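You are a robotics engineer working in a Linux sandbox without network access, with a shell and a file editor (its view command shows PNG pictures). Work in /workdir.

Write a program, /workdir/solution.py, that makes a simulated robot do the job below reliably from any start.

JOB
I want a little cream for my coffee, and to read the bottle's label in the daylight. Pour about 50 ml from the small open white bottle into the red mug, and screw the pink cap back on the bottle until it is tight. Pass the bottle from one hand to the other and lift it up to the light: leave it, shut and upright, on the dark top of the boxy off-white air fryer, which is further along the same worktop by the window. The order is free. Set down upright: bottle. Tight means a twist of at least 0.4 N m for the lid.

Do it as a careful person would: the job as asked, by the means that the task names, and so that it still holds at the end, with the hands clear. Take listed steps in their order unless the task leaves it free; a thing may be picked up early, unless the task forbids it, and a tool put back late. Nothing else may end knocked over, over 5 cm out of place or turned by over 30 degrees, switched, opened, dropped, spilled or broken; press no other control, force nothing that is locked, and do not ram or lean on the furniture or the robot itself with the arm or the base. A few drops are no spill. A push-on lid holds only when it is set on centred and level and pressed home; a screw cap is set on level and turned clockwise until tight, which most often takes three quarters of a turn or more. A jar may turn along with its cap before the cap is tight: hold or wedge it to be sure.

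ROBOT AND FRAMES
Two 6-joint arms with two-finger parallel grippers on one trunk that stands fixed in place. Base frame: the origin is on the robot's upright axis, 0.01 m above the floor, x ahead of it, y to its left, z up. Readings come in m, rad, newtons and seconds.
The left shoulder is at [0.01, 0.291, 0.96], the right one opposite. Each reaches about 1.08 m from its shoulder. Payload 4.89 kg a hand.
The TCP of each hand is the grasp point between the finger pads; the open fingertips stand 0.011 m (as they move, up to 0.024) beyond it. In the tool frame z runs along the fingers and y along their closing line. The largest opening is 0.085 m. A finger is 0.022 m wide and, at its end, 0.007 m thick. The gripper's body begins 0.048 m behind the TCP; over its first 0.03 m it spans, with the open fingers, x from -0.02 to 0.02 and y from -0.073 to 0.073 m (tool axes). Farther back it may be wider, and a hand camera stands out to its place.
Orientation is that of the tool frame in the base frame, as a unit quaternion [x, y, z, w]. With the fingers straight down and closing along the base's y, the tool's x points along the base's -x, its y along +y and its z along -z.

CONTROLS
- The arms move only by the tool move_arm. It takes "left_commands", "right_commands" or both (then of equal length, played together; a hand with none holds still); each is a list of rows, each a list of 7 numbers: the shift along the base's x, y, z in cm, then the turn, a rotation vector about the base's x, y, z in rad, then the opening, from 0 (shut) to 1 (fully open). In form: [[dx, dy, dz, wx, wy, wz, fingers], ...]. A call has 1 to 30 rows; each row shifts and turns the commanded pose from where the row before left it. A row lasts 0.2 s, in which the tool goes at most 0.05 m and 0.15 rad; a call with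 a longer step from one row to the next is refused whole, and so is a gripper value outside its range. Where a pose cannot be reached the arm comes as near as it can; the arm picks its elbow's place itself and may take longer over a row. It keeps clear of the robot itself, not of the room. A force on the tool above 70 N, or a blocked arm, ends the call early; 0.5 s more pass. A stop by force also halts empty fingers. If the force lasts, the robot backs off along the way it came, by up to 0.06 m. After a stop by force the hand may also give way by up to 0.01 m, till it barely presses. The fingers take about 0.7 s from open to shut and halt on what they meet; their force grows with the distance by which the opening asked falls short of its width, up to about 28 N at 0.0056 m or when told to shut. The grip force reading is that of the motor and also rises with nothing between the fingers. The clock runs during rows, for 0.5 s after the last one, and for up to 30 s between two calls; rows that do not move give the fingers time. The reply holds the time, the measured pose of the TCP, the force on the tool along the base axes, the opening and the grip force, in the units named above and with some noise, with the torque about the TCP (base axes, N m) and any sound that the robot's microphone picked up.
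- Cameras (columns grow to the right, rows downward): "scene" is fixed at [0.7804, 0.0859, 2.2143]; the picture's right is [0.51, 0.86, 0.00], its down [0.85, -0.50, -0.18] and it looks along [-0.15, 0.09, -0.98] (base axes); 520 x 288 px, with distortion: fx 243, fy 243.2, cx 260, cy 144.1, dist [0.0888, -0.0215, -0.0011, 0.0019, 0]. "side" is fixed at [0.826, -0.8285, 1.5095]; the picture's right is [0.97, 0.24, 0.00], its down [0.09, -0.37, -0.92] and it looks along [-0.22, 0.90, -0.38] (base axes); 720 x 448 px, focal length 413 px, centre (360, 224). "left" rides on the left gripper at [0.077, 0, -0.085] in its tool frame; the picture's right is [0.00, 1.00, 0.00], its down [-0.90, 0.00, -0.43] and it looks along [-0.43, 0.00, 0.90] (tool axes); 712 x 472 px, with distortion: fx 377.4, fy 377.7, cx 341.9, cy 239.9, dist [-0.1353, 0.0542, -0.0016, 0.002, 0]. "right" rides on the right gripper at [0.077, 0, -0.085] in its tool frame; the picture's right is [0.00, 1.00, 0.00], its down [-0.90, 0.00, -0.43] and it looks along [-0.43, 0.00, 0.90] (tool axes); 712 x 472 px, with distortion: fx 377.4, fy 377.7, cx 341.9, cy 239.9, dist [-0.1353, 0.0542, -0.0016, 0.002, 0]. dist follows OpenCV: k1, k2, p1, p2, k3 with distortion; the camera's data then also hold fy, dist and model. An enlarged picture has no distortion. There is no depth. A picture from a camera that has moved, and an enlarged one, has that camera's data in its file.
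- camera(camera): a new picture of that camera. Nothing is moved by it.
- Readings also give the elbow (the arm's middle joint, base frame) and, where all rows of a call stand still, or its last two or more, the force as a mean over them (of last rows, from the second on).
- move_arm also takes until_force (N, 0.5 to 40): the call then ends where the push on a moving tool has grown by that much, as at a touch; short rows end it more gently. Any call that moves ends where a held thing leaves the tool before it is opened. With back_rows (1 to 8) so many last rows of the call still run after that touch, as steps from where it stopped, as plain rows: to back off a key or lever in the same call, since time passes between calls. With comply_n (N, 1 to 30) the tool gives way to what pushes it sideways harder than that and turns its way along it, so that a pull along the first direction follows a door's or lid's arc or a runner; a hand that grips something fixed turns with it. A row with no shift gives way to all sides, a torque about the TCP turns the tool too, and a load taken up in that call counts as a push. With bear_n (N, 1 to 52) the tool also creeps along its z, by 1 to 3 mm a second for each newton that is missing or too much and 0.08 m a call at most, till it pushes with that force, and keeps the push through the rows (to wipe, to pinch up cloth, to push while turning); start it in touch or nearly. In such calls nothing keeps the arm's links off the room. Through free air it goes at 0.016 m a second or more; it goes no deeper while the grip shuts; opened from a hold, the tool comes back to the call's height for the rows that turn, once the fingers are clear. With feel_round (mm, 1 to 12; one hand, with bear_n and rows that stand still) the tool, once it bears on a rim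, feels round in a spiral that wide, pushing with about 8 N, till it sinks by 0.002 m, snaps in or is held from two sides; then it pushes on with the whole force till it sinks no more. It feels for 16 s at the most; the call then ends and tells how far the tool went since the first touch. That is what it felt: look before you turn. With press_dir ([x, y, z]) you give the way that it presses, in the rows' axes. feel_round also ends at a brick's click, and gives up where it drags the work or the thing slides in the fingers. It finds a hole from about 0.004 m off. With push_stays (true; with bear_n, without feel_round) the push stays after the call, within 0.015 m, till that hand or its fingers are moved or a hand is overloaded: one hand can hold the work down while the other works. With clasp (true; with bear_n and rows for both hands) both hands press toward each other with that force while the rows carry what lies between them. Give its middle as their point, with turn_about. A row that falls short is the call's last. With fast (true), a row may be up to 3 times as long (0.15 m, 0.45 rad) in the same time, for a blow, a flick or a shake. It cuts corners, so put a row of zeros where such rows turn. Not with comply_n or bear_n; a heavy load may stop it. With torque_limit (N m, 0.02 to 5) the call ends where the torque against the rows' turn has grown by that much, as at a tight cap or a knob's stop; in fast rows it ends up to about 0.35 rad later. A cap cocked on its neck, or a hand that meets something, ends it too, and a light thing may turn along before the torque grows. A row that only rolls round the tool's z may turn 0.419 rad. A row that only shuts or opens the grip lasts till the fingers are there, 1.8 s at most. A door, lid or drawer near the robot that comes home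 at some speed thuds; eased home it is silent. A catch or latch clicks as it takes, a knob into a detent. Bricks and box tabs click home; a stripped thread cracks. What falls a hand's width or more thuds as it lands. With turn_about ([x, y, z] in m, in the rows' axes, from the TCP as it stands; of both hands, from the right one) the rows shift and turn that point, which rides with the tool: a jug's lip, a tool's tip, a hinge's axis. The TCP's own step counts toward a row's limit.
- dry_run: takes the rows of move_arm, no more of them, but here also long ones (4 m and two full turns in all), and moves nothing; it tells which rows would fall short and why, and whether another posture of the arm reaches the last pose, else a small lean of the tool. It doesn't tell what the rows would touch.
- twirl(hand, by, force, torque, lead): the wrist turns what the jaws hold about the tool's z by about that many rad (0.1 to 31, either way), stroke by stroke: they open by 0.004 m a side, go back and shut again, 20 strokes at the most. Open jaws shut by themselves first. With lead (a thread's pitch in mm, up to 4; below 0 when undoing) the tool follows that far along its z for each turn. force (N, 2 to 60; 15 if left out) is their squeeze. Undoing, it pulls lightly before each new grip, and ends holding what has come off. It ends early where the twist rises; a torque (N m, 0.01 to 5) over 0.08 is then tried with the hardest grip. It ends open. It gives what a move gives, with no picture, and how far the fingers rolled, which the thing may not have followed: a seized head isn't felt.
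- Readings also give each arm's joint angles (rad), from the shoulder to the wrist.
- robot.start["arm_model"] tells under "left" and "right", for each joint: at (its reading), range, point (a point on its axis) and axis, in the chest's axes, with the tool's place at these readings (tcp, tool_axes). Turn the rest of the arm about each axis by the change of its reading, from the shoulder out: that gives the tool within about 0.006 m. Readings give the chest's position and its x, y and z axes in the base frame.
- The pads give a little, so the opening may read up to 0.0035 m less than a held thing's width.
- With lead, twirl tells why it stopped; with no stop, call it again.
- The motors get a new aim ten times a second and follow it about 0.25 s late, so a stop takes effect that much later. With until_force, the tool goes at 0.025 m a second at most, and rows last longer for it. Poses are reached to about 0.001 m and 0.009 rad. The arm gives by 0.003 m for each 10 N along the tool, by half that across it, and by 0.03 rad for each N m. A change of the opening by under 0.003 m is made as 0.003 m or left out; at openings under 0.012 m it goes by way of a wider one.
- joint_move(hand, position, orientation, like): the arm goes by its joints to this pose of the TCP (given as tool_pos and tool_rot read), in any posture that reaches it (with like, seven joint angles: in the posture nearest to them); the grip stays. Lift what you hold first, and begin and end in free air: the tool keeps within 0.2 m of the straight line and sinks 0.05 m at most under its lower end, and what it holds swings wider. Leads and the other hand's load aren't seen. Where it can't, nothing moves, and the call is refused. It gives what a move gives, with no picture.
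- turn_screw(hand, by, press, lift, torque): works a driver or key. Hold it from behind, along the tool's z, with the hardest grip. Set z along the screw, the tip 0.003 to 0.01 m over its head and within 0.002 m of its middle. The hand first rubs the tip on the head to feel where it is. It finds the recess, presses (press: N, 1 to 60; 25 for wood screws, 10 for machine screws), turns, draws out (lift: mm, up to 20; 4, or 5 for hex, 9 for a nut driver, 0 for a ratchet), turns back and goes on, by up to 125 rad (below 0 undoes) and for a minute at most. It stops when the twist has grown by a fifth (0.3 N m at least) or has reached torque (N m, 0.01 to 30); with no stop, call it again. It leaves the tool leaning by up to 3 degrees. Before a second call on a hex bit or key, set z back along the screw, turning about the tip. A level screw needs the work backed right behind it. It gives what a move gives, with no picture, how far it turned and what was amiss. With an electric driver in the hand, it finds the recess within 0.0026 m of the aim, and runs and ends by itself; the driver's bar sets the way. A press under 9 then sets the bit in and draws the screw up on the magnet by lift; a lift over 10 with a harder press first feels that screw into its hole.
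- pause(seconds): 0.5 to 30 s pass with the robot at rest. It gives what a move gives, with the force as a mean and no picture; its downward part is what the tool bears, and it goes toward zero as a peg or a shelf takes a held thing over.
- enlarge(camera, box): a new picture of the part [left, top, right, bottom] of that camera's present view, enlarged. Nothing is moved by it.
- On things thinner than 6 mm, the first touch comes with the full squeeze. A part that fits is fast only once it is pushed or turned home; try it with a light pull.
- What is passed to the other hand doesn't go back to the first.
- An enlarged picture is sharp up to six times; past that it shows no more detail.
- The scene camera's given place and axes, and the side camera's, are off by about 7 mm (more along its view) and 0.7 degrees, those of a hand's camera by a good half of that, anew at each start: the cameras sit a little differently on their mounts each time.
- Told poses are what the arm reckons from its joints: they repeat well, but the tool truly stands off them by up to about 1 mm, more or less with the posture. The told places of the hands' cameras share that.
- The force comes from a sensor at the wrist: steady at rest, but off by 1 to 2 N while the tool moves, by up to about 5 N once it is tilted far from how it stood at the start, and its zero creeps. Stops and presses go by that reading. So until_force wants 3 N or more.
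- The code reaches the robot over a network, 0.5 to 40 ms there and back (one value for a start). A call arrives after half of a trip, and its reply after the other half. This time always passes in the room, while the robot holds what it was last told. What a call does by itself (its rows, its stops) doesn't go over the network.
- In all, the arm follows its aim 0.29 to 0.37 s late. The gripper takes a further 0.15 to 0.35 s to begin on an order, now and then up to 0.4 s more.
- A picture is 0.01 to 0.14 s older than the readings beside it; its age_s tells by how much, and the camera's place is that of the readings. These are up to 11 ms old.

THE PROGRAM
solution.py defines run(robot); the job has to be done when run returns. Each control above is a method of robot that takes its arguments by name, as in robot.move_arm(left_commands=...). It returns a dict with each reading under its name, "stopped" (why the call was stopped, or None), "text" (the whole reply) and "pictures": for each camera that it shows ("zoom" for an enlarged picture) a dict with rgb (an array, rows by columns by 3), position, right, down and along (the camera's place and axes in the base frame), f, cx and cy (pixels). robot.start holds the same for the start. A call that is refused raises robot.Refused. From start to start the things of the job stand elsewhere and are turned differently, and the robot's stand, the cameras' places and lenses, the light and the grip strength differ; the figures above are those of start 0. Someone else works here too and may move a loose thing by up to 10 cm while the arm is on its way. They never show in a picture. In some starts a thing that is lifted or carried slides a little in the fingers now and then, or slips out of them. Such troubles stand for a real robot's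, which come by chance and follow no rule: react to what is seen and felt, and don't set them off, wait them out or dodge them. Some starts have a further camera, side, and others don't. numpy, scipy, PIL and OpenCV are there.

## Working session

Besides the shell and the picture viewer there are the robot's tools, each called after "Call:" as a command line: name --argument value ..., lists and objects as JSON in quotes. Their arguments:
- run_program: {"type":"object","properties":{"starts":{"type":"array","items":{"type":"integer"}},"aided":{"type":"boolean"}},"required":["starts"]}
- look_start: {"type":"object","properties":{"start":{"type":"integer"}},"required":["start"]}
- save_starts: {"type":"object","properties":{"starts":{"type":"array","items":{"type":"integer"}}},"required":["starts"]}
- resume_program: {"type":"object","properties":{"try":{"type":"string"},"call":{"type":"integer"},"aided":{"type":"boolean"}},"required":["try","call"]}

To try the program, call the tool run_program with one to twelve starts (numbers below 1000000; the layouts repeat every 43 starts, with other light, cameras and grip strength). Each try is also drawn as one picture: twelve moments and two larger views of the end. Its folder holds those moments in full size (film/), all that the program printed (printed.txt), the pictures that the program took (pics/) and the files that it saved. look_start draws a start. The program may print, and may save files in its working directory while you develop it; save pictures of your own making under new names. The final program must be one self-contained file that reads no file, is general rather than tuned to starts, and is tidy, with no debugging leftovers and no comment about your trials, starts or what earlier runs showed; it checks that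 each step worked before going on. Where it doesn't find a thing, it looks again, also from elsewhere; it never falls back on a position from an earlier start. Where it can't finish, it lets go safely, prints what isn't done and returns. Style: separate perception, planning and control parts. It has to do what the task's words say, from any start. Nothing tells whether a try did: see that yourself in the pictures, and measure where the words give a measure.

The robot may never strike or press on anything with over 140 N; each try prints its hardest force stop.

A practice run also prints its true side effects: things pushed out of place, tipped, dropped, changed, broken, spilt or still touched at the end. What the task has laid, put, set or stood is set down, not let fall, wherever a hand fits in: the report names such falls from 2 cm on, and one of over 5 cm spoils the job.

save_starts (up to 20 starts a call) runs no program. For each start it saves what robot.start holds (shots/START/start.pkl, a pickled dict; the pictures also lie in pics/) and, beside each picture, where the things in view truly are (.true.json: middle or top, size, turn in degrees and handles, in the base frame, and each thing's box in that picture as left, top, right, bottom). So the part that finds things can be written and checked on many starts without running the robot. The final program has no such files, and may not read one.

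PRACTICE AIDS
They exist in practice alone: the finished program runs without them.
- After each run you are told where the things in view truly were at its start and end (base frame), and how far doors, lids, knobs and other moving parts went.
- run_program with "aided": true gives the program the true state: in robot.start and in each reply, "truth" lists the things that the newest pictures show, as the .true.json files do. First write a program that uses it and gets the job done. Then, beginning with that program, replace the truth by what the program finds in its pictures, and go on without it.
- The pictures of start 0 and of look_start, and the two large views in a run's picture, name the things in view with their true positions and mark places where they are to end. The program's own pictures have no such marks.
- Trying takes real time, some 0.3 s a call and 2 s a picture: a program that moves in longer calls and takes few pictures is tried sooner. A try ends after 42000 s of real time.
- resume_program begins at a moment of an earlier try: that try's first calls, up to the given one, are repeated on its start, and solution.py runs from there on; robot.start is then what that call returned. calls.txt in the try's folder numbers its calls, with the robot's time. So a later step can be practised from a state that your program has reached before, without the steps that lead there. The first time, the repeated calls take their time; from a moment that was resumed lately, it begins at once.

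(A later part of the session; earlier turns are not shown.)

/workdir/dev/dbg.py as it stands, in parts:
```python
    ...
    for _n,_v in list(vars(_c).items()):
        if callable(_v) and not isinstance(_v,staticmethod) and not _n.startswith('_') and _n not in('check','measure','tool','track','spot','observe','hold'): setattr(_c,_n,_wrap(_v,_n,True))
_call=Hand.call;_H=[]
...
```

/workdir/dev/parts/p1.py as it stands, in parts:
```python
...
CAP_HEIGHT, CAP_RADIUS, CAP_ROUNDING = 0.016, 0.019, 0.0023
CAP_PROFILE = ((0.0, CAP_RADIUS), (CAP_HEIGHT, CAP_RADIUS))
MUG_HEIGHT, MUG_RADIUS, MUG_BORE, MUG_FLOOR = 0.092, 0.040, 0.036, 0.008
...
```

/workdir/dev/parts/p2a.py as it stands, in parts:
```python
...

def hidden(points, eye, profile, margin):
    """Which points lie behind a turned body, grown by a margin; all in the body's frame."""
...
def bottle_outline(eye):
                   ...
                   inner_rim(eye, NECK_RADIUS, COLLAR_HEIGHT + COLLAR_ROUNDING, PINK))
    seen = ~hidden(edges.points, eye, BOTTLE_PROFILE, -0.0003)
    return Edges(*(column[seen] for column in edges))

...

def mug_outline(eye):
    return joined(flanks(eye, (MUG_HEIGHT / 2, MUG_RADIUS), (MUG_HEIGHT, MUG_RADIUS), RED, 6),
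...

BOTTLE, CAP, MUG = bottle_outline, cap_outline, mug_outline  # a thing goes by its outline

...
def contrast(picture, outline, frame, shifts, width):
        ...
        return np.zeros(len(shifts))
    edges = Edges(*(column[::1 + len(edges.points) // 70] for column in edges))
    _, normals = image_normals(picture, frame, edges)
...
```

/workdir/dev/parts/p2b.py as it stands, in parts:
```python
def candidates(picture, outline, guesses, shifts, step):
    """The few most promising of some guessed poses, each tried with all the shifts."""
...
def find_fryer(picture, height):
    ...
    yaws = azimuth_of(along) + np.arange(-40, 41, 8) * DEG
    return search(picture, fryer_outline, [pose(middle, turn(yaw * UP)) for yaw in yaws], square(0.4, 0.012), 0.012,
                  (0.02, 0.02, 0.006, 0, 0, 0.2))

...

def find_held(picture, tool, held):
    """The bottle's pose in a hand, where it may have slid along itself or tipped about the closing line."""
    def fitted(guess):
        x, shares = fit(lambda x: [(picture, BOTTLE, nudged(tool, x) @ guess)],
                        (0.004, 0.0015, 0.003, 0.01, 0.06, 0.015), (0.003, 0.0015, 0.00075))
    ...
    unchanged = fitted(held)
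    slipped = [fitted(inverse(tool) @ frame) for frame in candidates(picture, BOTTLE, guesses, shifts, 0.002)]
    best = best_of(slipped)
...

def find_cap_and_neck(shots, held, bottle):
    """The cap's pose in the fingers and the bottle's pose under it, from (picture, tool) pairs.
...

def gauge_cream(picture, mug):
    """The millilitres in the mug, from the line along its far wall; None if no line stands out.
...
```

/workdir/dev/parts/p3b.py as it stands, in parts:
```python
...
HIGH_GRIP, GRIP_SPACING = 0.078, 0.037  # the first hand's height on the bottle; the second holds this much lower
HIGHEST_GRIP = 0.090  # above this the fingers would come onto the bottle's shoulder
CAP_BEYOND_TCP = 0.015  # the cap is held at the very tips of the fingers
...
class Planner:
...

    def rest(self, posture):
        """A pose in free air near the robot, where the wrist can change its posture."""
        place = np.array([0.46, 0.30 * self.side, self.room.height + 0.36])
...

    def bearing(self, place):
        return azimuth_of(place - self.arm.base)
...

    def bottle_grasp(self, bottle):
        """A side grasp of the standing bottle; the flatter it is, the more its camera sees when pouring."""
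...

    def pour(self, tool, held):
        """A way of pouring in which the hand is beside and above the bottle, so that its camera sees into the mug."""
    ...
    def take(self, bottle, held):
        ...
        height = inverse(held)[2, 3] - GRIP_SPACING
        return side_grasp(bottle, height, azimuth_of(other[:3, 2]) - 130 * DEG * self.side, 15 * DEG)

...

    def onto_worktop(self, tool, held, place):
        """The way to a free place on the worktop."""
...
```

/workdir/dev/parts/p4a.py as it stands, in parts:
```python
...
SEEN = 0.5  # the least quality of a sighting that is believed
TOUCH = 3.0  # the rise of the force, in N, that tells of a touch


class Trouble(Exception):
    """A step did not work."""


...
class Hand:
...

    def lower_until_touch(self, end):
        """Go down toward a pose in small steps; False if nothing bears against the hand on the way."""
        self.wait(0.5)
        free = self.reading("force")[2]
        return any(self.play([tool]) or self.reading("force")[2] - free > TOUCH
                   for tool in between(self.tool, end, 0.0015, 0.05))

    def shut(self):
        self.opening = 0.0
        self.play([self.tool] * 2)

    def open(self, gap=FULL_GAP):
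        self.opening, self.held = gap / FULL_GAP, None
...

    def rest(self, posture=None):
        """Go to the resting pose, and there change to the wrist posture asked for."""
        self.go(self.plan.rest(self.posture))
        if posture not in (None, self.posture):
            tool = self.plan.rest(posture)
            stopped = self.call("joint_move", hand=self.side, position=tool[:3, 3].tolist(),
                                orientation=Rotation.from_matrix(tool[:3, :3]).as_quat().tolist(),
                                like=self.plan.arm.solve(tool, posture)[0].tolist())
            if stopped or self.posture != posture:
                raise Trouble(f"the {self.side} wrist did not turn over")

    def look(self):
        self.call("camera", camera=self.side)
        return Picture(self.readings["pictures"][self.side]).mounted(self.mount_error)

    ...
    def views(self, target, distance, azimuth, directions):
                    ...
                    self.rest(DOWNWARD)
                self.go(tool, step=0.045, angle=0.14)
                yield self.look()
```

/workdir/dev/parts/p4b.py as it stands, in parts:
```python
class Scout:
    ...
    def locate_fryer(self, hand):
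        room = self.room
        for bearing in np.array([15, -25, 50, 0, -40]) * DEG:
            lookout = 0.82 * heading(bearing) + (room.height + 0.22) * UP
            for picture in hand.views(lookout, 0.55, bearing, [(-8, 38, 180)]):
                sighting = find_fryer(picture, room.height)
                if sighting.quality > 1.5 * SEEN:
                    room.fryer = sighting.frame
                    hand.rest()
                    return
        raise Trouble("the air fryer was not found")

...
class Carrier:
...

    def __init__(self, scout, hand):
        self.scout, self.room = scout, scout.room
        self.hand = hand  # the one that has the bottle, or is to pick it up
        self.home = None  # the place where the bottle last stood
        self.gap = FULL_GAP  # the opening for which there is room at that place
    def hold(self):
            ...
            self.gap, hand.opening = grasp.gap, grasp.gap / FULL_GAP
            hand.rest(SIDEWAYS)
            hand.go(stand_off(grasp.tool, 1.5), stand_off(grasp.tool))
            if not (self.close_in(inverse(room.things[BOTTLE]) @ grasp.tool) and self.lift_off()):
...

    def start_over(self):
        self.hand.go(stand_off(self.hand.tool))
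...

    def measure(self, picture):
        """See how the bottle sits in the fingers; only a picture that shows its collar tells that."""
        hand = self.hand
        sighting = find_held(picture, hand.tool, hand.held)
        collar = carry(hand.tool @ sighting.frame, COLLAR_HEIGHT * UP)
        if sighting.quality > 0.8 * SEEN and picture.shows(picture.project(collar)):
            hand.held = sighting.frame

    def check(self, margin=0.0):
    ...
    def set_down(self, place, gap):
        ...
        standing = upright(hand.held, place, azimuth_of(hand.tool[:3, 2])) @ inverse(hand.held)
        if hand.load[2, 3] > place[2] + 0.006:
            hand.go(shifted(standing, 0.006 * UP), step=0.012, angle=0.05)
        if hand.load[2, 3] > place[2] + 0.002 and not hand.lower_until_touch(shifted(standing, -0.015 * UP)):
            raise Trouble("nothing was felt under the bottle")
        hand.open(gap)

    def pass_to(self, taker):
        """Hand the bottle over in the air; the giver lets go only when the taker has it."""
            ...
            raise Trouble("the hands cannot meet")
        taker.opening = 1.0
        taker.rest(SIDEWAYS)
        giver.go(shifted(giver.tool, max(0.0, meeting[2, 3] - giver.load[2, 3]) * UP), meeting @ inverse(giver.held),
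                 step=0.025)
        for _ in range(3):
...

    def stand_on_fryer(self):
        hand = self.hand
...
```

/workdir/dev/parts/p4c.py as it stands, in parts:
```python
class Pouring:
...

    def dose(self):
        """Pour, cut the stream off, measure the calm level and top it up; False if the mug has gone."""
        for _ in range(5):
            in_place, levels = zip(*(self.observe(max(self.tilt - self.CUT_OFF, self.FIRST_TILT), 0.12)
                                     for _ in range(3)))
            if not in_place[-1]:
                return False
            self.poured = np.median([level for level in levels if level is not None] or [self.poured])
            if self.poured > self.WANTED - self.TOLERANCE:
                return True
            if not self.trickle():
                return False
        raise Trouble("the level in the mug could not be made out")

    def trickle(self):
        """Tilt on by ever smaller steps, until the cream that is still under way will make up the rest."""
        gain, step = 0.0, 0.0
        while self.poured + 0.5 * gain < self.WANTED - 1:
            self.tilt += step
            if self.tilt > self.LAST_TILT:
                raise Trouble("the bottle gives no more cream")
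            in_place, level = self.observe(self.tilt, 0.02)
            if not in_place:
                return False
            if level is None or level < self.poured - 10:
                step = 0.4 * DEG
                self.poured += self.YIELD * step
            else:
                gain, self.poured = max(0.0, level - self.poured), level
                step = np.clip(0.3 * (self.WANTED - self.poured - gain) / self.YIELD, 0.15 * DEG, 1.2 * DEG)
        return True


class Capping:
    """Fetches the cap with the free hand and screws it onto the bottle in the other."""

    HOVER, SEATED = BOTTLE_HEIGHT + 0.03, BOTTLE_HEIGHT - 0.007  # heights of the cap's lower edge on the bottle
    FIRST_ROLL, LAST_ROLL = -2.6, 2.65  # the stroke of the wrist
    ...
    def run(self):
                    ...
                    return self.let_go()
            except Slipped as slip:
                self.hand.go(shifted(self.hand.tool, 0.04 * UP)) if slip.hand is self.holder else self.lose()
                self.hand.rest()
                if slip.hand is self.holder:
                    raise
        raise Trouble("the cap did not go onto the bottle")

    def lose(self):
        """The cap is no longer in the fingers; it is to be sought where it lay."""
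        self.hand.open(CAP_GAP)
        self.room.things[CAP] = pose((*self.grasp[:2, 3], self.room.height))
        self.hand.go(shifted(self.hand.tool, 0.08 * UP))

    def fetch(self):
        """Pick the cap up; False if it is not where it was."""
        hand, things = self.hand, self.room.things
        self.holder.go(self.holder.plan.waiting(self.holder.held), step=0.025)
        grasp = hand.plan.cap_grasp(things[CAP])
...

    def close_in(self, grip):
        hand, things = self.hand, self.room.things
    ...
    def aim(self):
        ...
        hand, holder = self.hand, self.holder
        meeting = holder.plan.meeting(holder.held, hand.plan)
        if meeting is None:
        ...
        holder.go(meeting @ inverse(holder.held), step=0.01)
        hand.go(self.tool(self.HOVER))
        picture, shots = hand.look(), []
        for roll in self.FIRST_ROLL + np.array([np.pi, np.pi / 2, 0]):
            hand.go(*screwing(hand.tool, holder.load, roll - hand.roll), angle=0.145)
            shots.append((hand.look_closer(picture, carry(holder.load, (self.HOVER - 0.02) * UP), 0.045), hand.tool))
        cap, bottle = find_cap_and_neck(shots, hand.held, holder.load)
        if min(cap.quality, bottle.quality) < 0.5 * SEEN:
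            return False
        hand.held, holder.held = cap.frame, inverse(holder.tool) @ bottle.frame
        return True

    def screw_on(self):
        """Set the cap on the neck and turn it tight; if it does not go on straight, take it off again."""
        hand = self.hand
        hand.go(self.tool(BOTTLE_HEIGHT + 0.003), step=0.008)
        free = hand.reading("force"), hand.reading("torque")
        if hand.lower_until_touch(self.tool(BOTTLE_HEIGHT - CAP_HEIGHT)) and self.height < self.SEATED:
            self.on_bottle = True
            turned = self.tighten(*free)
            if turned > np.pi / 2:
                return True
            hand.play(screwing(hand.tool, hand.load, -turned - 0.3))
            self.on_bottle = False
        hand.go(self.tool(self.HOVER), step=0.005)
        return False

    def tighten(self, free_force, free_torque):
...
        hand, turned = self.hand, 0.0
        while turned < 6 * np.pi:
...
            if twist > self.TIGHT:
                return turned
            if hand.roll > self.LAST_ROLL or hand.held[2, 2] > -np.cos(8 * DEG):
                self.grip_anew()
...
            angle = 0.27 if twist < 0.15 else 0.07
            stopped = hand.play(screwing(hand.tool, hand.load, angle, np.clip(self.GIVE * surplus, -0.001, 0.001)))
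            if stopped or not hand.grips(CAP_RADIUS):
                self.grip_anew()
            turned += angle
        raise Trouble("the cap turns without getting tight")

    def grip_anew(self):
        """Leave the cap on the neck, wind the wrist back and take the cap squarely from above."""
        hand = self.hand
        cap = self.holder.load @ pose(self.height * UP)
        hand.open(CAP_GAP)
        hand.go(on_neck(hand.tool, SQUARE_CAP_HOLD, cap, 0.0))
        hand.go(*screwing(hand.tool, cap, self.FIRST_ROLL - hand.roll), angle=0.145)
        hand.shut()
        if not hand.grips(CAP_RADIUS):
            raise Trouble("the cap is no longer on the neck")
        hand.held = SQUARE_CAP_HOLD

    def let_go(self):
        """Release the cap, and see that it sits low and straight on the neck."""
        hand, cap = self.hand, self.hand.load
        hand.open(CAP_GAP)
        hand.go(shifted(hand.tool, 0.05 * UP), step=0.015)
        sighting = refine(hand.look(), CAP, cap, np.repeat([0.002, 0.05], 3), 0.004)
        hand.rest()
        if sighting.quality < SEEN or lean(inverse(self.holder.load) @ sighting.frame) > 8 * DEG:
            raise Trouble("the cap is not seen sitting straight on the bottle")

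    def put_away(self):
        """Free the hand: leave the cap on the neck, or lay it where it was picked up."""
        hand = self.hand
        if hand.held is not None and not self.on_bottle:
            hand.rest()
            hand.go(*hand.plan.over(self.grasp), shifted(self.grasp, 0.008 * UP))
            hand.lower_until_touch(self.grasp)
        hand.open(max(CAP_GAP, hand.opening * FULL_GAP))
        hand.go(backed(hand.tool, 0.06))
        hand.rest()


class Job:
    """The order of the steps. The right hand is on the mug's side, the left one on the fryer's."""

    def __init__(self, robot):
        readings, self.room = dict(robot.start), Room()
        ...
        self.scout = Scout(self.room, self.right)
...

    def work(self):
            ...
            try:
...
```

View /tmp/m.png

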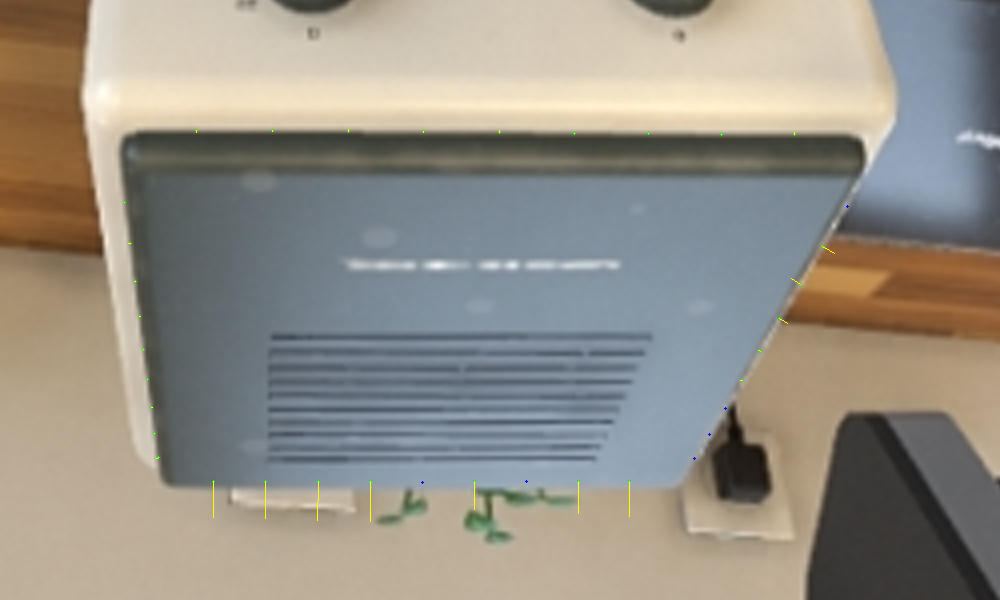

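```bash
cd /workdir/dev && python3 - <<'EOF'
from ed import *
sub('p1',"CAP_PROFILE =","CAP_RESTING, CAP_HOME = 0.1475, 0.145  # heights of its lower edge on the bottle, loose and screwed down\nCAP_PROFILE =")
sub('p2a','''def hidden(points''','''def chosen(edges, which):
    return Edges(*(column[which] for column in edges))


def hidden(points''')
sub('p2a','''    seen = ~hidden(edges.points, eye, BOTTLE_PROFILE, -0.0003)
    return Edges(*(column[seen] for column in edges))''','''    return chosen(edges, ~hidden(edges.points, eye, BOTTLE_PROFILE, -0.0003))''')
sub('p2a',"Edges(*(column[::1 + len(edges.points) // 70] for column in edges))","chosen(edges, slice(None, None, 1 + len(edges.points) // 70))")
sub('p2a','''def mug_outline''','''def shut_bottle_outline(eye):
    lift = CAP_HOME * UP
    body, cap = bottle_outline(eye), cap_outline(eye - lift)
    return joined(chosen(body, ~hidden(body.points - lift, eye - lift, CAP_PROFILE, 0.001)),
                  cap._replace(points=cap.points + lift))


def mug_outline''')
sub('p2a',"BOTTLE, CAP, MUG = bottle_outline, cap_outline, mug_outline  # a thing goes by its outline","# A thing goes by its outline.\nBOTTLE, SHUT_BOTTLE, CAP, MUG, FRYER = bottle_outline, shut_bottle_outline, cap_outline, mug_outline, fryer_outline")
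sub('p2b',"search(picture, fryer_outline,","search(picture, FRYER,")
sub('p2b',"(0.02, 0.02, 0.006, 0, 0, 0.2)","(0.02, 0.02, 0.008, 0.02, 0.02, 0.2)")
sub('p2b',"def find_held(picture, tool, held):","def find_held(picture, outline, tool, held):")
sub('p2b',"[(picture, BOTTLE, nudged(tool, x) @ guess)]","[(picture, outline, nudged(tool, x) @ guess)]")
sub('p2b',"candidates(picture, BOTTLE, guesses","candidates(picture, outline, guesses")
span('p2b','def find_cap_and_neck','def gauge_cream','''def find_held_cap(picture, tool, held):
    """The cap's pose in a hand, where it may have slid between the pads or tipped about its y, the closing line."""
    cap = tool @ held
    shifts = square(0.012, 0.001) @ tool[:3, [0, 2, 1]].T
    straight = search(picture, CAP, [cap], shifts, 0.001, (0.002, 0.002, 0.002, 0, 0, 0))
    tipped = search(picture, CAP, [nudged(cap, (0, 0, 0, 0, tip, 0)) for tip in (-0.15, -0.05, 0.05, 0.15)],
                    shifts, 0.001, (0.002, 0.002, 0.002, 0, 0.1, 0))
    best = tipped if tipped.quality > straight.quality and lean(inverse(cap) @ tipped.frame) > 2 * DEG else straight
    return best if best.frame is None else best._replace(frame=inverse(tool) @ best.frame)


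def find_neck(pictures, bottle):
    """The bottle's pose and the camera's mount error, from pictures taken while the hand rolls above it."""
    first = search(pictures[0], BOTTLE, [shifted(bottle, drop * UP) for drop in np.arange(0.0, -0.02, -0.006)],
                   square(0.015, 0.0015), 0.0015, np.repeat([0.003, 0.02], 3))
    error = pictures[0].error
    if first.frame is None:
        return first, error
    x, shares = fit(lambda x: [(p.mounted(error + x[:6]), BOTTLE, nudged(first.frame, x[6:])) for p in pictures],
                    np.concatenate([MOUNT_SPREAD / 4, np.repeat([0.003, 0.02], 3)]), (0.003, 0.0015, 0.0007))
    return Sighting(nudged(first.frame, x[6:]), min(shares)), error + x[:6]


''')
sub('p3b','''    def bearing(self, place):''','''    def turnover(self, posture):
        """For each posture a pose from which a short swing of one wrist joint leads to the other's."""
        ahead, inward = heading(30 * DEG * self.side), heading(-60 * DEG * self.side)
        wrist = self.arm.base + 0.38 * ahead + self.arm.offset * inward
        wrist[2] = self.room.height + 0.44
        fingers, camera = np.cos(0.5) * inward - posture * np.sin(0.5) * unit(ahead + UP), unit(UP - ahead)
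        return pose(wrist + self.arm.hand * fingers, np.column_stack([camera, np.cross(fingers, camera), fingers]))

    def bearing(self, place):''')
sub('p3b','''"""A pose in free air near the robot, where the wrist can change its posture."""''','''"""A pose in free air near the robot."""''')
span('p4a','    def rest(self','    def look(self','''    def rest(self, posture=None):
        """Go to the resting pose, if asked in the wrist's other posture."""
        plan, present = self.plan, self.posture
        if posture not in (None, present):
            self.go(plan.rest(present), plan.turnover(present), **BRISK)
            tool = plan.turnover(posture)
            stopped = self.call("joint_move", hand=self.side, position=tool[:3, 3].tolist(),
                                orientation=Rotation.from_matrix(tool[:3, :3]).as_quat().tolist(),
                                like=plan.arm.solve(tool, posture)[0].tolist())
            if stopped or self.posture != posture:
                raise Trouble(f"the {self.side} wrist did not turn over")
        self.go(plan.rest(self.posture))

''')
sub('p4a',"self.go(tool, step=0.045, angle=0.14)","self.go(tool, **BRISK)")
sub('p4a',"TOUCH = 3.0","BRISK = {\"step\": 0.045, \"angle\": 0.145}  # the pace of an empty hand, in m and rad a row\nTOUCH = 3.0")
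span('p4a','    def lower_until_touch','    def shut','''    def lower_until_touch(self, end):
        """Go down slowly toward a pose; False if nothing bears against the hand on the way."""
        free = self.reading("force")[2]
        for _ in range(12):
            stopped = self.play(between(self.tool, end, 0.001, 0.02), until_force=TOUCH + 1)
            if self.reading("force")[2] - free > TOUCH:
                return True
            if not stopped:
                break
        return False

''')
sub('p4b','''        room = self.room
        for bearing in np.array([15, -25, 50, 0, -40]) * DEG:''','''        """Look round for the fryer. A faint sighting is believed once it recurs at the same place."""
        room, faint = self.room, []
        for bearing in np.array([15, 0, -25, -40, 50, 30]) * DEG:''')
sub('p4b','''                sighting = find_fryer(picture, room.height)
                if sighting.quality > 1.5 * SEEN:
                    room.fryer = sighting.frame
                    hand.rest()
                    return
''','''                frame, quality = find_fryer(picture, room.height)
                if quality < SEEN:
                    continue
                if quality > 1.5 * SEEN or any(level_distance(place, frame[:3, 3]) < 0.03 for place in faint):
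                    room.fryer = pose(frame[:3, 3], turn(azimuth_of(frame[:3, 0]) * UP))
                    hand.rest()
                    return
                faint.append(frame[:3, 3])
''')
sub('p4b','''        self.home = None''','''        self.outline = BOTTLE
        self.home = None''')
sub('p4b','''only a picture that shows its collar tells that."""''','''False unless the picture shows it up to its collar."""''')
sub('p4b',"find_held(picture, hand.tool, hand.held)","find_held(picture, self.outline, hand.tool, hand.held)")
sub('p4b','''        if sighting.quality > 0.8 * SEEN and picture.shows(picture.project(collar)):
            hand.held = sighting.frame
''','''        seen = sighting.quality > 0.8 * SEEN and picture.shows(picture.project(collar))
        if seen:
            hand.held = sighting.frame
        return seen

    def show_to(self, watcher):
        """Have the free hand see how the bottle sits."""
        middle = carry(self.hand.load, BOTTLE_HEIGHT / 2 * UP)
        directions = [(-aside * watcher.plan.side, elevation, 180) for aside, elevation in ((15, 20), (25, 10))]
        for picture in watcher.views(middle, 0.48, watcher.plan.bearing(middle), directions):
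            if self.measure(watcher.look_closer(picture, middle, 0.12)):
                return
''')
sub('p4b','''        if hand.load[2, 3] > place[2] + 0.006:
            hand.go(shifted(standing, 0.006 * UP), step=0.012, angle=0.05)
        if hand.load[2, 3] > place[2] + 0.002 and not hand.lower_until_touch(shifted(standing, -0.015 * UP)):
            raise Trouble("nothing was felt under the bottle")
''','''        drop = hand.load[2, 3] - place[2]
        if drop > 0.002:
            hand.go(shifted(standing, min(drop, 0.022) * UP), step=0.012, angle=0.05)
            if not hand.lower_until_touch(shifted(standing, -0.015 * UP)):
                raise Trouble("nothing was felt under the bottle")
''')
span('p4b','    def stand_on_fryer',None,'''    def stand_on_fryer(self, watcher):
        hand = self.hand
        self.check()
        place = self.bring(hand.plan.onto_fryer(hand.tool, hand.held))
        self.show_to(watcher)
        self.set_down(place, FULL_GAP)
        hand.go(stand_off(hand.tool), backed(stand_off(hand.tool), 0.05), step=0.015)
        stands = any(find_near(eye.look(), self.outline, pose(place), 0.03, leeway=0.005).quality > SEEN
                     for eye in (hand, watcher))
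        watcher.rest()
        hand.rest()
        if not stands:
            raise Trouble("the bottle is not seen standing on the air fryer")
''')
sub('p3b',"HIGHEST_GRIP = 0.090","HIGHEST_GRIP = 0.088")
sub('p4c',"self.carrier.stand_on_fryer)]","lambda: self.carrier.stand_on_fryer(self.right))]")
span('p4c','    def dose(self','class Capping','''    def dose(self):
        """Pour, cut the stream off, measure the calm level and top it up; False if the mug has gone."""
        for _ in range(5):
            if not self.trickle():
                return False
            levels = [self.observe(self.tilt - self.CUT_OFF, 0.12)[1] for _ in range(3)]
            self.poured = np.median([level for level in levels if level is not None] or [self.poured])
            if self.poured > self.WANTED - self.TOLERANCE:
                return True
        raise Trouble("the level in the mug could not be made out")

    def trickle(self):
        """Tilt on by ever smaller steps, until the cream that is still under way will make up the rest.

        While the level is not seen, it is reckoned on from the tilt.
        """
        self.hand.go(self.tool(max(self.tilt - self.CUT_OFF, self.FIRST_TILT)), step=0.015)
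        seen, gain, step = self.poured, 0.0, 0.0
        while self.poured + 0.5 * gain < self.WANTED - 0.5:
            self.tilt += step
            if self.tilt > self.LAST_TILT:
                raise Trouble("the bottle gives no more cream")
            in_place, level = self.observe(self.tilt, 0.02)
            if not in_place:
                return False
            if level is None or level < seen - 10:
                step = 0.5 * DEG
                self.poured += self.YIELD * step
            else:
                gain, seen, self.poured = max(0.0, level - self.poured), level, level
                longest = np.interp(self.tilt / DEG, (62, 76), (3.5, 1.2)) * DEG
                step = np.clip(0.3 * (self.WANTED - self.poured - gain) / self.YIELD, 0.15 * DEG, longest) if level > 2 else longest
        return True


''')
span('p4c','        picture, shots = hand.look(), []','    def tighten','''        picture, shots = hand.look(), []
        rolls = self.FIRST_ROLL + np.array([0, 0.5, 1]) * np.pi
        for roll in rolls if hand.roll < rolls[1] else rolls[::-1]:
            hand.go(*screwing(hand.tool, holder.load, roll - hand.roll), **BRISK)
            shots.append(hand.look_closer(picture, carry(holder.load, (self.HOVER - 0.015) * UP), 0.048))
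        bottle, error = find_neck(shots, holder.load)
        cap = find_held_cap(shots[-1].mounted(error), hand.tool, hand.held)
        if min(cap.quality, bottle.quality) < 0.8 * SEEN:
            return False
        hand.held, holder.held = cap.frame, inverse(holder.tool) @ bottle.frame
        return True

    def screw_on(self):
        """Set the cap on the neck and turn it tight; if it does not go on straight, take it off again."""
        hand = self.hand
        hand.go(self.tool(BOTTLE_HEIGHT + 0.005), step=0.008)
        free = hand.reading("force"), hand.reading("torque")
        if hand.lower_until_touch(self.tool(CAP_RESTING - 0.012)) and self.height < CAP_RESTING + 0.0035:
            self.on_bottle = True
            turned = self.tighten(*free)
            if turned > np.pi / 2:
                return True
            hand.play(screwing(hand.tool, hand.load, -turned - 0.3))
            self.on_bottle = False
        hand.go(self.tool(self.HOVER), step=0.005)
        return False

''')
sub('p4c',"HOVER, SEATED = BOTTLE_HEIGHT + 0.03, BOTTLE_HEIGHT - 0.007  # heights of the cap's lower edge on the bottle","HOVER = BOTTLE_HEIGHT + 0.03  # the height of the cap's lower edge while it is aimed")
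span('p4c','    def let_go(self):','    def put_away','''    def let_go(self):
        """Release the cap, and see that the bottle looks shut."""
        hand, holder = self.hand, self.holder
        hand.open(CAP_GAP)
        hand.go(shifted(hand.tool, 0.06 * UP), step=0.015)
        picture = hand.look()
        hand.rest()
        shut, bare = (find_held(picture, outline, holder.tool, holder.held) for outline in (SHUT_BOTTLE, BOTTLE))
        if bare.quality > shut.quality:
            raise Trouble("the cap has not stayed on the bottle")
        self.carrier.outline = SHUT_BOTTLE
        self.carrier.measure(picture)

''')
EOF
cd .. && dev/build.sh && cat > dev/t_fry.py <<'EOF'
from util import *
g=parts('p1','p2a','p2b','p3a','p3b');globals().update({k:v for k,v in g.items() if not k.startswith('__')})
out=[]
for f in sorted(glob.glob('runs/013_*/x*lol?.png')+glob.glob('runs/017_*/x00*left.png')):
    d=load(f);s=find_fryer(Picture(d['cam']),.9);t=truth(d,'air fryer')
    e=np.linalg.norm(s.frame[:2,3]-t['centre'][:2])*1000 if t and s.frame is not None else -1
    out.append(f'{s.quality:.2f}/{e:.0f}')
print(*out)
S=pickle.load(open('shots/0/start.pkl','rb'))
for run in sorted(glob.glob('runs/013_*')):
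    t=[truth(load(f),'air fryer') for f in glob.glob(run+'/x*lol?.png')];t=[a for a in t if a][0]
    room=Room();room.fryer=pose(foot(t),turn(UP*(t['yaw']+90)*DEG));o=[]
    for side in('right','left'):
        P=Planner(Arm(S,side),room)
        o+=[round(P.cost([P.rest(p),P.turnover(p)],p),2) for p in(1,-1)]
    print(run[-3:],room.fryer[:2,3],o)
for p in(1,-1):
    print(P.turnover(p)[:3,3].round(2))
    for T in [P.rest(p)]+between(P.rest(p),P.turnover(p),.2,.4):print(P.arm.solve(T,p)[0].round(2))
EOF
python3 dev/t_fry.py
```

```text
1.00/8 1.00/10 0.42/835 1.00/4 1.00/2 1.00/8 1.00/5 1.00/5 1.00/8 1.00/3 0.94/5 1.00/6 1.00/7 0.97/5 1.00/4 0.92/4 0.89/7 0.89/10 0.83/5 0.36/814 0.93/4 0.81/6 0.97/5 0.97/14 0.94/9 1.00/6 1.00/4 1.00/7
431 [0.871 0.449] [0.0, 0.0, 0.0, 0.0]
433 [0.857 0.291] [0.0, 0.0, 0.0, 0.0]
436 [ 0.85  -0.448] [0.0, 0.0, 0.0, 0.0]
437 [0.828 0.38 ] [0.0, 0.0, 0.0, 0.0]
439 [0.874 0.251] [0.0, 0.0, 0.0, 0.0]
442 [0.893 0.198] [0.0, 0.0, 0.0, 0.0]
445 [0.85  0.193] [0.0, 0.0, 0.0, 0.0]
449 [0.856 0.223] [0.0, 0.0, 0.0, 0.0]
453 [0.841 0.212] [0.0, 0.0, 0.0, 0.0]
458 [0.887 0.246] [0.0, 0.0, 0.0, 0.0]
463 [0.83  0.414] [0.0, 0.0, 0.0, 0.0]
469 [0.849 0.323] [0.0, 0.0, 0.0, 0.0]
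[0.49 0.27 1.26]
[-0.04 -0.32  0.    1.53  1.21  1.57 -0.04]
[-0.21 -0.26  0.    1.48  1.08  1.29 -0.01]
[-0.35 -0.22  0.    1.5   0.96  1.02  0.  ]
[-0.46 -0.2   0.    1.57  0.84  0.76  0.02]
[-0.52 -0.19  0.    1.68  0.7   0.5  -0.  ]
[0.63 0.35 1.42]
[-0.21 -0.34  0.    1.76 -0.79 -1.02 -0.36]
[-0.41 -0.35  0.    1.73 -0.52 -0.74 -0.47]
[-0.5  -0.3   0.    1.69 -0.03 -0.55 -0.33]
[-0.52 -0.19  0.    1.68  0.7  -0.5   0.  ]
```

```bash
cd /workdir/dev && python3 - <<'EOF'
from ed import *
sub('p3b','''    def turnover(self''','''    def parked(self, posture):
        """The resting pose swung outward, which lets the other arm reach across."""
        shoulder = pose(self.arm.base)
        return shoulder @ pose(axes=turn(75 * DEG * self.side * UP)) @ inverse(shoulder) @ self.rest(posture)

    def turnover(self''')
span('p3b','    def bottle_grasp(self','    def pour(self','''    def bottle_grasps(self, bottle, obstacles):
        """Options for a side grasp of the standing bottle; the flatter it is, the more its camera sees when pouring."""
        def cost(grasp):
            way = [self.rest(SIDEWAYS), shifted(grasp.tool, CARRY_HEIGHT * UP), stand_off(grasp.tool), grasp.tool]
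            return self.cost(way[::-1], SIDEWAYS, grasp.gap, obstacles=obstacles)

        ahead = self.bearing(bottle[:3, 3]) + 0.2 * self.side
        return [(0.1 * abs(aside) + steep + narrow,
                 Grasp(side_grasp(bottle, HIGH_GRIP, ahead + aside, pitch * DEG), gap), cost)
                for aside in np.arange(-70, 71, 5) * DEG for pitch, steep in ((8, 0.0), (14, 0.8), (20, 3.0))
                for gap, narrow in ((0.080, 0.0), (0.068, 0.5))]

    def bottle_grasp(self, bottle):
        return cheapest(self.bottle_grasps(bottle, self.room.obstacles(BOTTLE)))

    def handy_place(self):
        """A bare place on the worktop from which this hand can best pick the bottle up."""
        obstacles, places = self.room.obstacles(BOTTLE), []
        for place in self.room.bare[np.argsort(level_distance(self.room.bare, self.arm.base))]:
            if all(level_distance(place, other) > 0.025 for other in places) and obstacles.query(place)[0] > 0.045:
                places.append(place)
        grasp = cheapest(option for place in places[:12] for option in self.bottle_grasps(pose(place), obstacles))
        return None if grasp is None else np.append(grasp.tool[:2, 3], self.room.height)

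''')
sub('p3b','''    def onto_worktop(self''','''    def reaches_fryer(self):
        held = inverse(side_grasp(pose(), HIGH_GRIP - GRIP_SPACING, 0.0, TAKING_PITCH))
        return self.onto_fryer(self.waiting(held), held) is not None

    def onto_worktop(self''')
sub('p3b',"- 130 * DEG * self.side, 15 * DEG)","- 130 * DEG * self.side, TAKING_PITCH)")
sub('p3b',"HIGHEST_GRIP =","TAKING_PITCH = 15 * DEG\nHIGHEST_GRIP =")
sub('p4a','''    def look(self''','''    def park(self):
        self.go(self.plan.parked(self.posture))

    def withdraw(self):
        """Leave whatever is between the open fingers, and go to rest."""
        self.go(stand_off(self.tool) if self.posture == SIDEWAYS else shifted(self.tool, 0.08 * UP), step=0.02)
        self.rest()

    def look(self''')
sub('p4b','''            lookout = 0.82''','''            if bearing < 0:
                self.hand.park()
            lookout = 0.82''')
sub('p4b','''    def __init__(self, scout, hand):
        self.scout, self.room = scout, scout.room
        self.hand = hand  # the one that has the bottle, or is to pick it up''','''    def __init__(self, scout, hand, free):
        self.scout, self.room = scout, scout.room
        self.hand, self.free = hand, free  # the first has the bottle, or is to pick it up''')
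sub('p4b','''            hand.rest(SIDEWAYS)
            hand.go(stand_off(grasp.tool, 1.5)''','''            self.make_way()
            hand.rest(SIDEWAYS)
            hand.go(stand_off(grasp.tool, 1.5)''')
span('p4b','    def start_over','    def close_in','''    def make_way(self):
        """The things stand on the surveying hand's side, so the other one has to reach across."""
        if self.free is self.scout.hand:
            self.free.park()

    def start_over(self):
        self.hand.withdraw()
        self.scout.survey()

''')
sub('p4b','''> 0.02:
                self.bring(''','''> 0.02:
                self.make_way()
                self.bring(''')
span('p4b','    def pass_to','        self.check()\n        place','''    def relay(self):
        """Stand the bottle where the other hand can pick it up."""
        place = self.free.plan.handy_place()
        if place is None:
            raise Trouble("no place on the worktop is in reach of both hands")
        self.put_back(place)
        self.hand.go(stand_off(self.hand.tool), step=0.015)
        stands = self.scout.track(self.hand.look(), BOTTLE, 0.012, SEEN)
        self.hand.rest()
        if not stands:
            self.scout.survey()
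        self.hand, self.free = self.free, self.hand

    def pass_over(self):
        """Hand the bottle over in the air; the giver lets go only when the taker has it."""
        giver, taker = self.hand, self.free
        taker.opening = 1.0
        taker.rest(SIDEWAYS)
        self.present()
        for _ in range(3):
            taker.go(backed(taker.plan.take(giver.load, giver.held), 0.11))
            self.check()
            try:
                taker.go(taker.plan.take(giver.load, giver.held), step=0.015)
                taker.shut()
                if taker.grips(BOTTLE_RADIUS):
                    self.measure(giver.look())
                    taker.held, self.hand, self.free = inverse(taker.tool) @ giver.load, taker, giver
            finally:
                self.free.open()
                self.free.go(backed(self.free.tool, 0.11), step=0.02)
            if self.hand is taker:
                self.measure(giver.look())
                giver.rest()
                return
        raise Trouble("the other hand did not get hold of the bottle")

    def present(self):
        """Hold the bottle upright where the free hand can work on it."""
        hand = self.hand
        meeting = hand.plan.meeting(hand.held, self.free.plan)
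        if meeting is None:
            raise Trouble("the hands cannot meet")
        hand.go(shifted(hand.tool, max(0.0, meeting[2, 3] - hand.load[2, 3]) * UP), meeting @ inverse(hand.held),
                step=0.025)

    def stand_aside(self):
        self.hand.go(self.hand.plan.waiting(self.hand.held), step=0.025)

    def stand_on_fryer(self):
        hand, watcher = self.hand, self.free
''')
sub('p4b','''        taker.opening = 1.0
        taker.rest(SIDEWAYS)
''','''        taker.opening = 1.0
        self.stand_aside()
        taker.rest(SIDEWAYS)
''')
sub('p4c','self.holder.go(self.holder.plan.waiting(self.holder.held), step=0.025)','self.carrier.stand_aside()')
span('p4c','        meeting = holder.plan.meeting','        hand.go(self.tool(self.HOVER))','''        self.carrier.present()
        hand.go(self.tool(self.HOVER + 0.03))
        self.carrier.measure(hand.look())
        self.carrier.present()
''')
span('p4c','            except Slipped as slip:','    def fetch','''            except Slipped as slip:
                if slip.hand is self.holder:
                    self.hand.withdraw()
                    raise
                self.leave()
        raise Trouble("the cap did not go onto the bottle")

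    def leave(self):
        """Open the fingers; from now on the cap is to be sought where it was picked up."""
        self.hand.open(CAP_GAP)
        self.room.things[CAP] = pose((*self.grasp[:2, 3], self.room.height))
        self.hand.withdraw()

''')
span('p4c','    def tighten','    def let_go(','''    def tighten(self, free_force, free_torque):
        """Turn under a light push until the twist tells that the cap is tight; gives the angle turned."""
        hand, turned, stopped = self.hand, 0.0, None
        while turned < 6 * np.pi:
            twist = (hand.reading("torque") - free_torque) @ hand.load[:3, 2]
            if twist > self.TIGHT:
                return turned
            if stopped or hand.roll > self.LAST_ROLL or not self.held_squarely():
                self.grip_anew()
            surplus = hand.reading("force") - free_force - self.PUSH * UP
            angle = 0.27 if twist < 0.15 else 0.07
            stopped = hand.play(screwing(hand.tool, hand.load, angle, np.clip(self.GIVE * surplus, -0.001, 0.001)))
            turned += angle
        raise Trouble("the cap turns without getting tight")

    def square_grasp(self):
        return on_neck(self.hand.tool, SQUARE_CAP_HOLD, self.holder.load, (CAP_RESTING + CAP_HOME) / 2)

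    def held_squarely(self):
        shift, rotvec = difference(self.hand.tool, self.square_grasp())
        return self.hand.grips(CAP_RADIUS) and np.linalg.norm(shift) < 0.006 and np.linalg.norm(rotvec) < 8 * DEG

    def grip_anew(self):
        """Leave the cap on the neck, wind the wrist back, look, and take the cap squarely from above."""
        hand, holder = self.hand, self.holder
        hand.open(CAP_GAP)
        above = backed(self.square_grasp(), 0.03)
        hand.go(above, *screwing(above, holder.load, self.FIRST_ROLL - hand.roll), **BRISK)
        self.carrier.measure(hand.look(), SHUT_BOTTLE)
        hand.go(self.square_grasp(), step=0.008)
        hand.shut()
        if not hand.grips(CAP_RADIUS):
            raise Trouble("the cap is no longer on the neck")
        hand.held = SQUARE_CAP_HOLD

''')
sub('p4b',"def measure(self, picture):","def measure(self, picture, outline=None):")
sub('p4b',"find_held(picture, self.outline,","find_held(picture, outline or self.outline,")
span('p4c','    def put_away','def run(robot)','''    def put_away(self):
        """Free the hand: leave the cap on the neck, or lay it where it was picked up."""
        hand = self.hand
        if hand.held is not None and not self.on_bottle:
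            hand.withdraw()
            self.carrier.stand_aside()
            hand.go(*hand.plan.over(self.grasp), shifted(self.grasp, 0.015 * UP))
            hand.lower_until_touch(shifted(self.grasp, -0.003 * UP))
        self.leave()


class Job:
    """The order of the steps. The right hand is on the mug's side, the left one on the fryer's."""

    def __init__(self, robot):
        readings, room = dict(robot.start), Room()
        self.right, self.left = (Hand(robot, readings, side, room) for side in ("right", "left"))
        self.scout = Scout(room, self.right)
        self.carrier = Carrier(self.scout, self.right, self.left)
        self.pouring, self.capping = Pouring(self.carrier), Capping(self.carrier, self.right)
        self.steps = [Step("pouring the cream", self.pouring.run),
                      Step("passing the bottle to the other hand", self.carrier.pass_over),
                      Step("screwing the cap on", self.capping.run),
                      Step("standing the bottle on the air fryer", self.carrier.stand_on_fryer)]

    def work(self):
        self.right.rest()
        self.scout.locate_fryer(self.left)
        self.scout.survey()
        if not self.left.plan.reaches_fryer():
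            self.pass_the_other_way()
        for _ in range(5):
            try:
                while self.steps:
                    self.carrier.hold()
                    self.steps[0].do()
                    del self.steps[0]
                return
            except Slipped:
                self.carrier.put_back()
                self.carrier.start_over()
        raise Trouble("the bottle keeps slipping")

    def pass_the_other_way(self):
        """Let the left hand pick the bottle up after the pour, so that the pass ends in the right one."""
        pour, hand_over, shut, stand = self.steps
        self.steps = [pour, Step("moving the bottle along the worktop", self.carrier.relay), shut, hand_over, stand]

    def let_go_safely(self):
        """Set down what the hands hold, and draw them back. The bottle is never let go in the air."""
        carrier = self.carrier
        if carrier.free.opening == 0:
            attempt(self.capping.put_away)
        attempt(carrier.free.withdraw)
        for set_down in carrier.put_back, carrier.stand_on_fryer:
            if carrier.hand.held is not None:
                attempt(set_down)
        attempt(carrier.hand.withdraw)


def attempt(action):
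    try:
        action()
    except Trouble as trouble:
        print(f"While letting go, {trouble}.")


''')
sub('p4c',"', '.join(name for name, _ in job.steps)","', '.join(step.name for step in job.steps)")
sub('p4a','''

class Trouble(''','''Step = namedtuple("Step", "name do")


class Trouble(''')
sub('/workdir/dev/dbg.py',"'observe','hold')","'observe','hold','square_grasp','held_squarely','make_way')")
EOF
sed -i 's/start_over|lose/start_over|leave|relay/' summ.py; cd .. && dev/build.sh && cat > dev/t_relay.py <<'EOF'
from util import *
import time
g=parts('p1','p2a','p2b','p3a','p3b');globals().update({k:v for k,v in g.items() if not k.startswith('__')})
S=pickle.load(open('shots/0/start.pkl','rb'))
oc=g['cheapest']
def ch(o):
    o=list(o);b=oc(o)
    for p,pl,c in o:
        if pl is b: ch.c=round(c(pl),2)
    return b
g['cheapest']=ch
run='runs/013_start436'
D=[load(f) for f in sorted(glob.glob(run+'/x*.png')) if 'lol' not in f];T={}
for d in D+[load(f) for f in glob.glob(run+'/x*lol?.png')]:
    for t in d['reply']['truth']:T[t['name']]=t
e,F=pickle.load(open(run+'/cal.pk','rb'));room=Room();F=dict(zip((BOTTLE,MUG,CAP),F.values()))
t=T['air fryer'];room.fryer=pose(foot(t),turn(UP*(t['yaw']+90)*DEG))
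PP=[Picture(d['cam']).mounted(e) for d in D];F[MUG]=turned_by_handle(PP,F[MUG]);room.furnish(F,*map_worktop(PP,(F[BOTTLE][:3,3]+F[MUG][:3,3])/2))
R,L=Planner(Arm(S,'right'),room),Planner(Arm(S,'left'),room);az=lambda T:round(azimuth_of(T[:3,2])/DEG)
G,gap=R.bottle_grasp(F[BOTTLE]);held=inverse(G)@room.things.pop(BOTTLE);t0=time.time()
print(L.reaches_fryer());p=L.handy_place();print(p,ch.c,time.time()-t0,carry(inverse(room.fryer),p))
G2=L.bottle_grasp(pose(p));print(az(G2.tool),G2.gap,L.arm.solve(G2.tool,-1)[0])
w=R.onto_worktop(R.waiting(held),held,p);print(az(w[-1]),ch.c)
for po in(1,-1):print(R.parked(po)[:3,3],R.cost([R.rest(po),R.parked(po)],po))
print({k:carry(inverse(room.fryer),t['centre']).round(2).tolist() for k,t in T.items()})
EOF
python3 dev/t_relay.py
```

```text
False
[ 0.5904248  -0.39624042  0.90832729] 0.04 0.9432878494262695 [-0.21754881 -0.15076755  0.        ]
-56 0.08 [ 0.81938151  0.97474335  0.          0.80038623  0.06314693 -1.42249283
 -0.0209984 ]
3 0.0
[ 0.26398369 -0.7172599   1.26832729] 0.0
[ 0.33746838 -0.75968631  1.22832729] inf
{'cream bottle': [-0.01, -0.47, 0.08], 'red mug': [-0.16, -0.63, 0.05], 'air fryer': [0.0, 0.0, 0.15], 'air fryer temperature dial': [-0.15, 0.06, 0.24], 'air fryer timer dial': [-0.15, -0.06, 0.24], 'lid': [-0.11, -0.41, 0.01], 'sugar bowl': [-0.15, -0.28, 0.02], 'can crusher ram': [0.2, -0.59, 0.21], 'sugar spoon': [-0.06, -0.27, 0.0]}
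```

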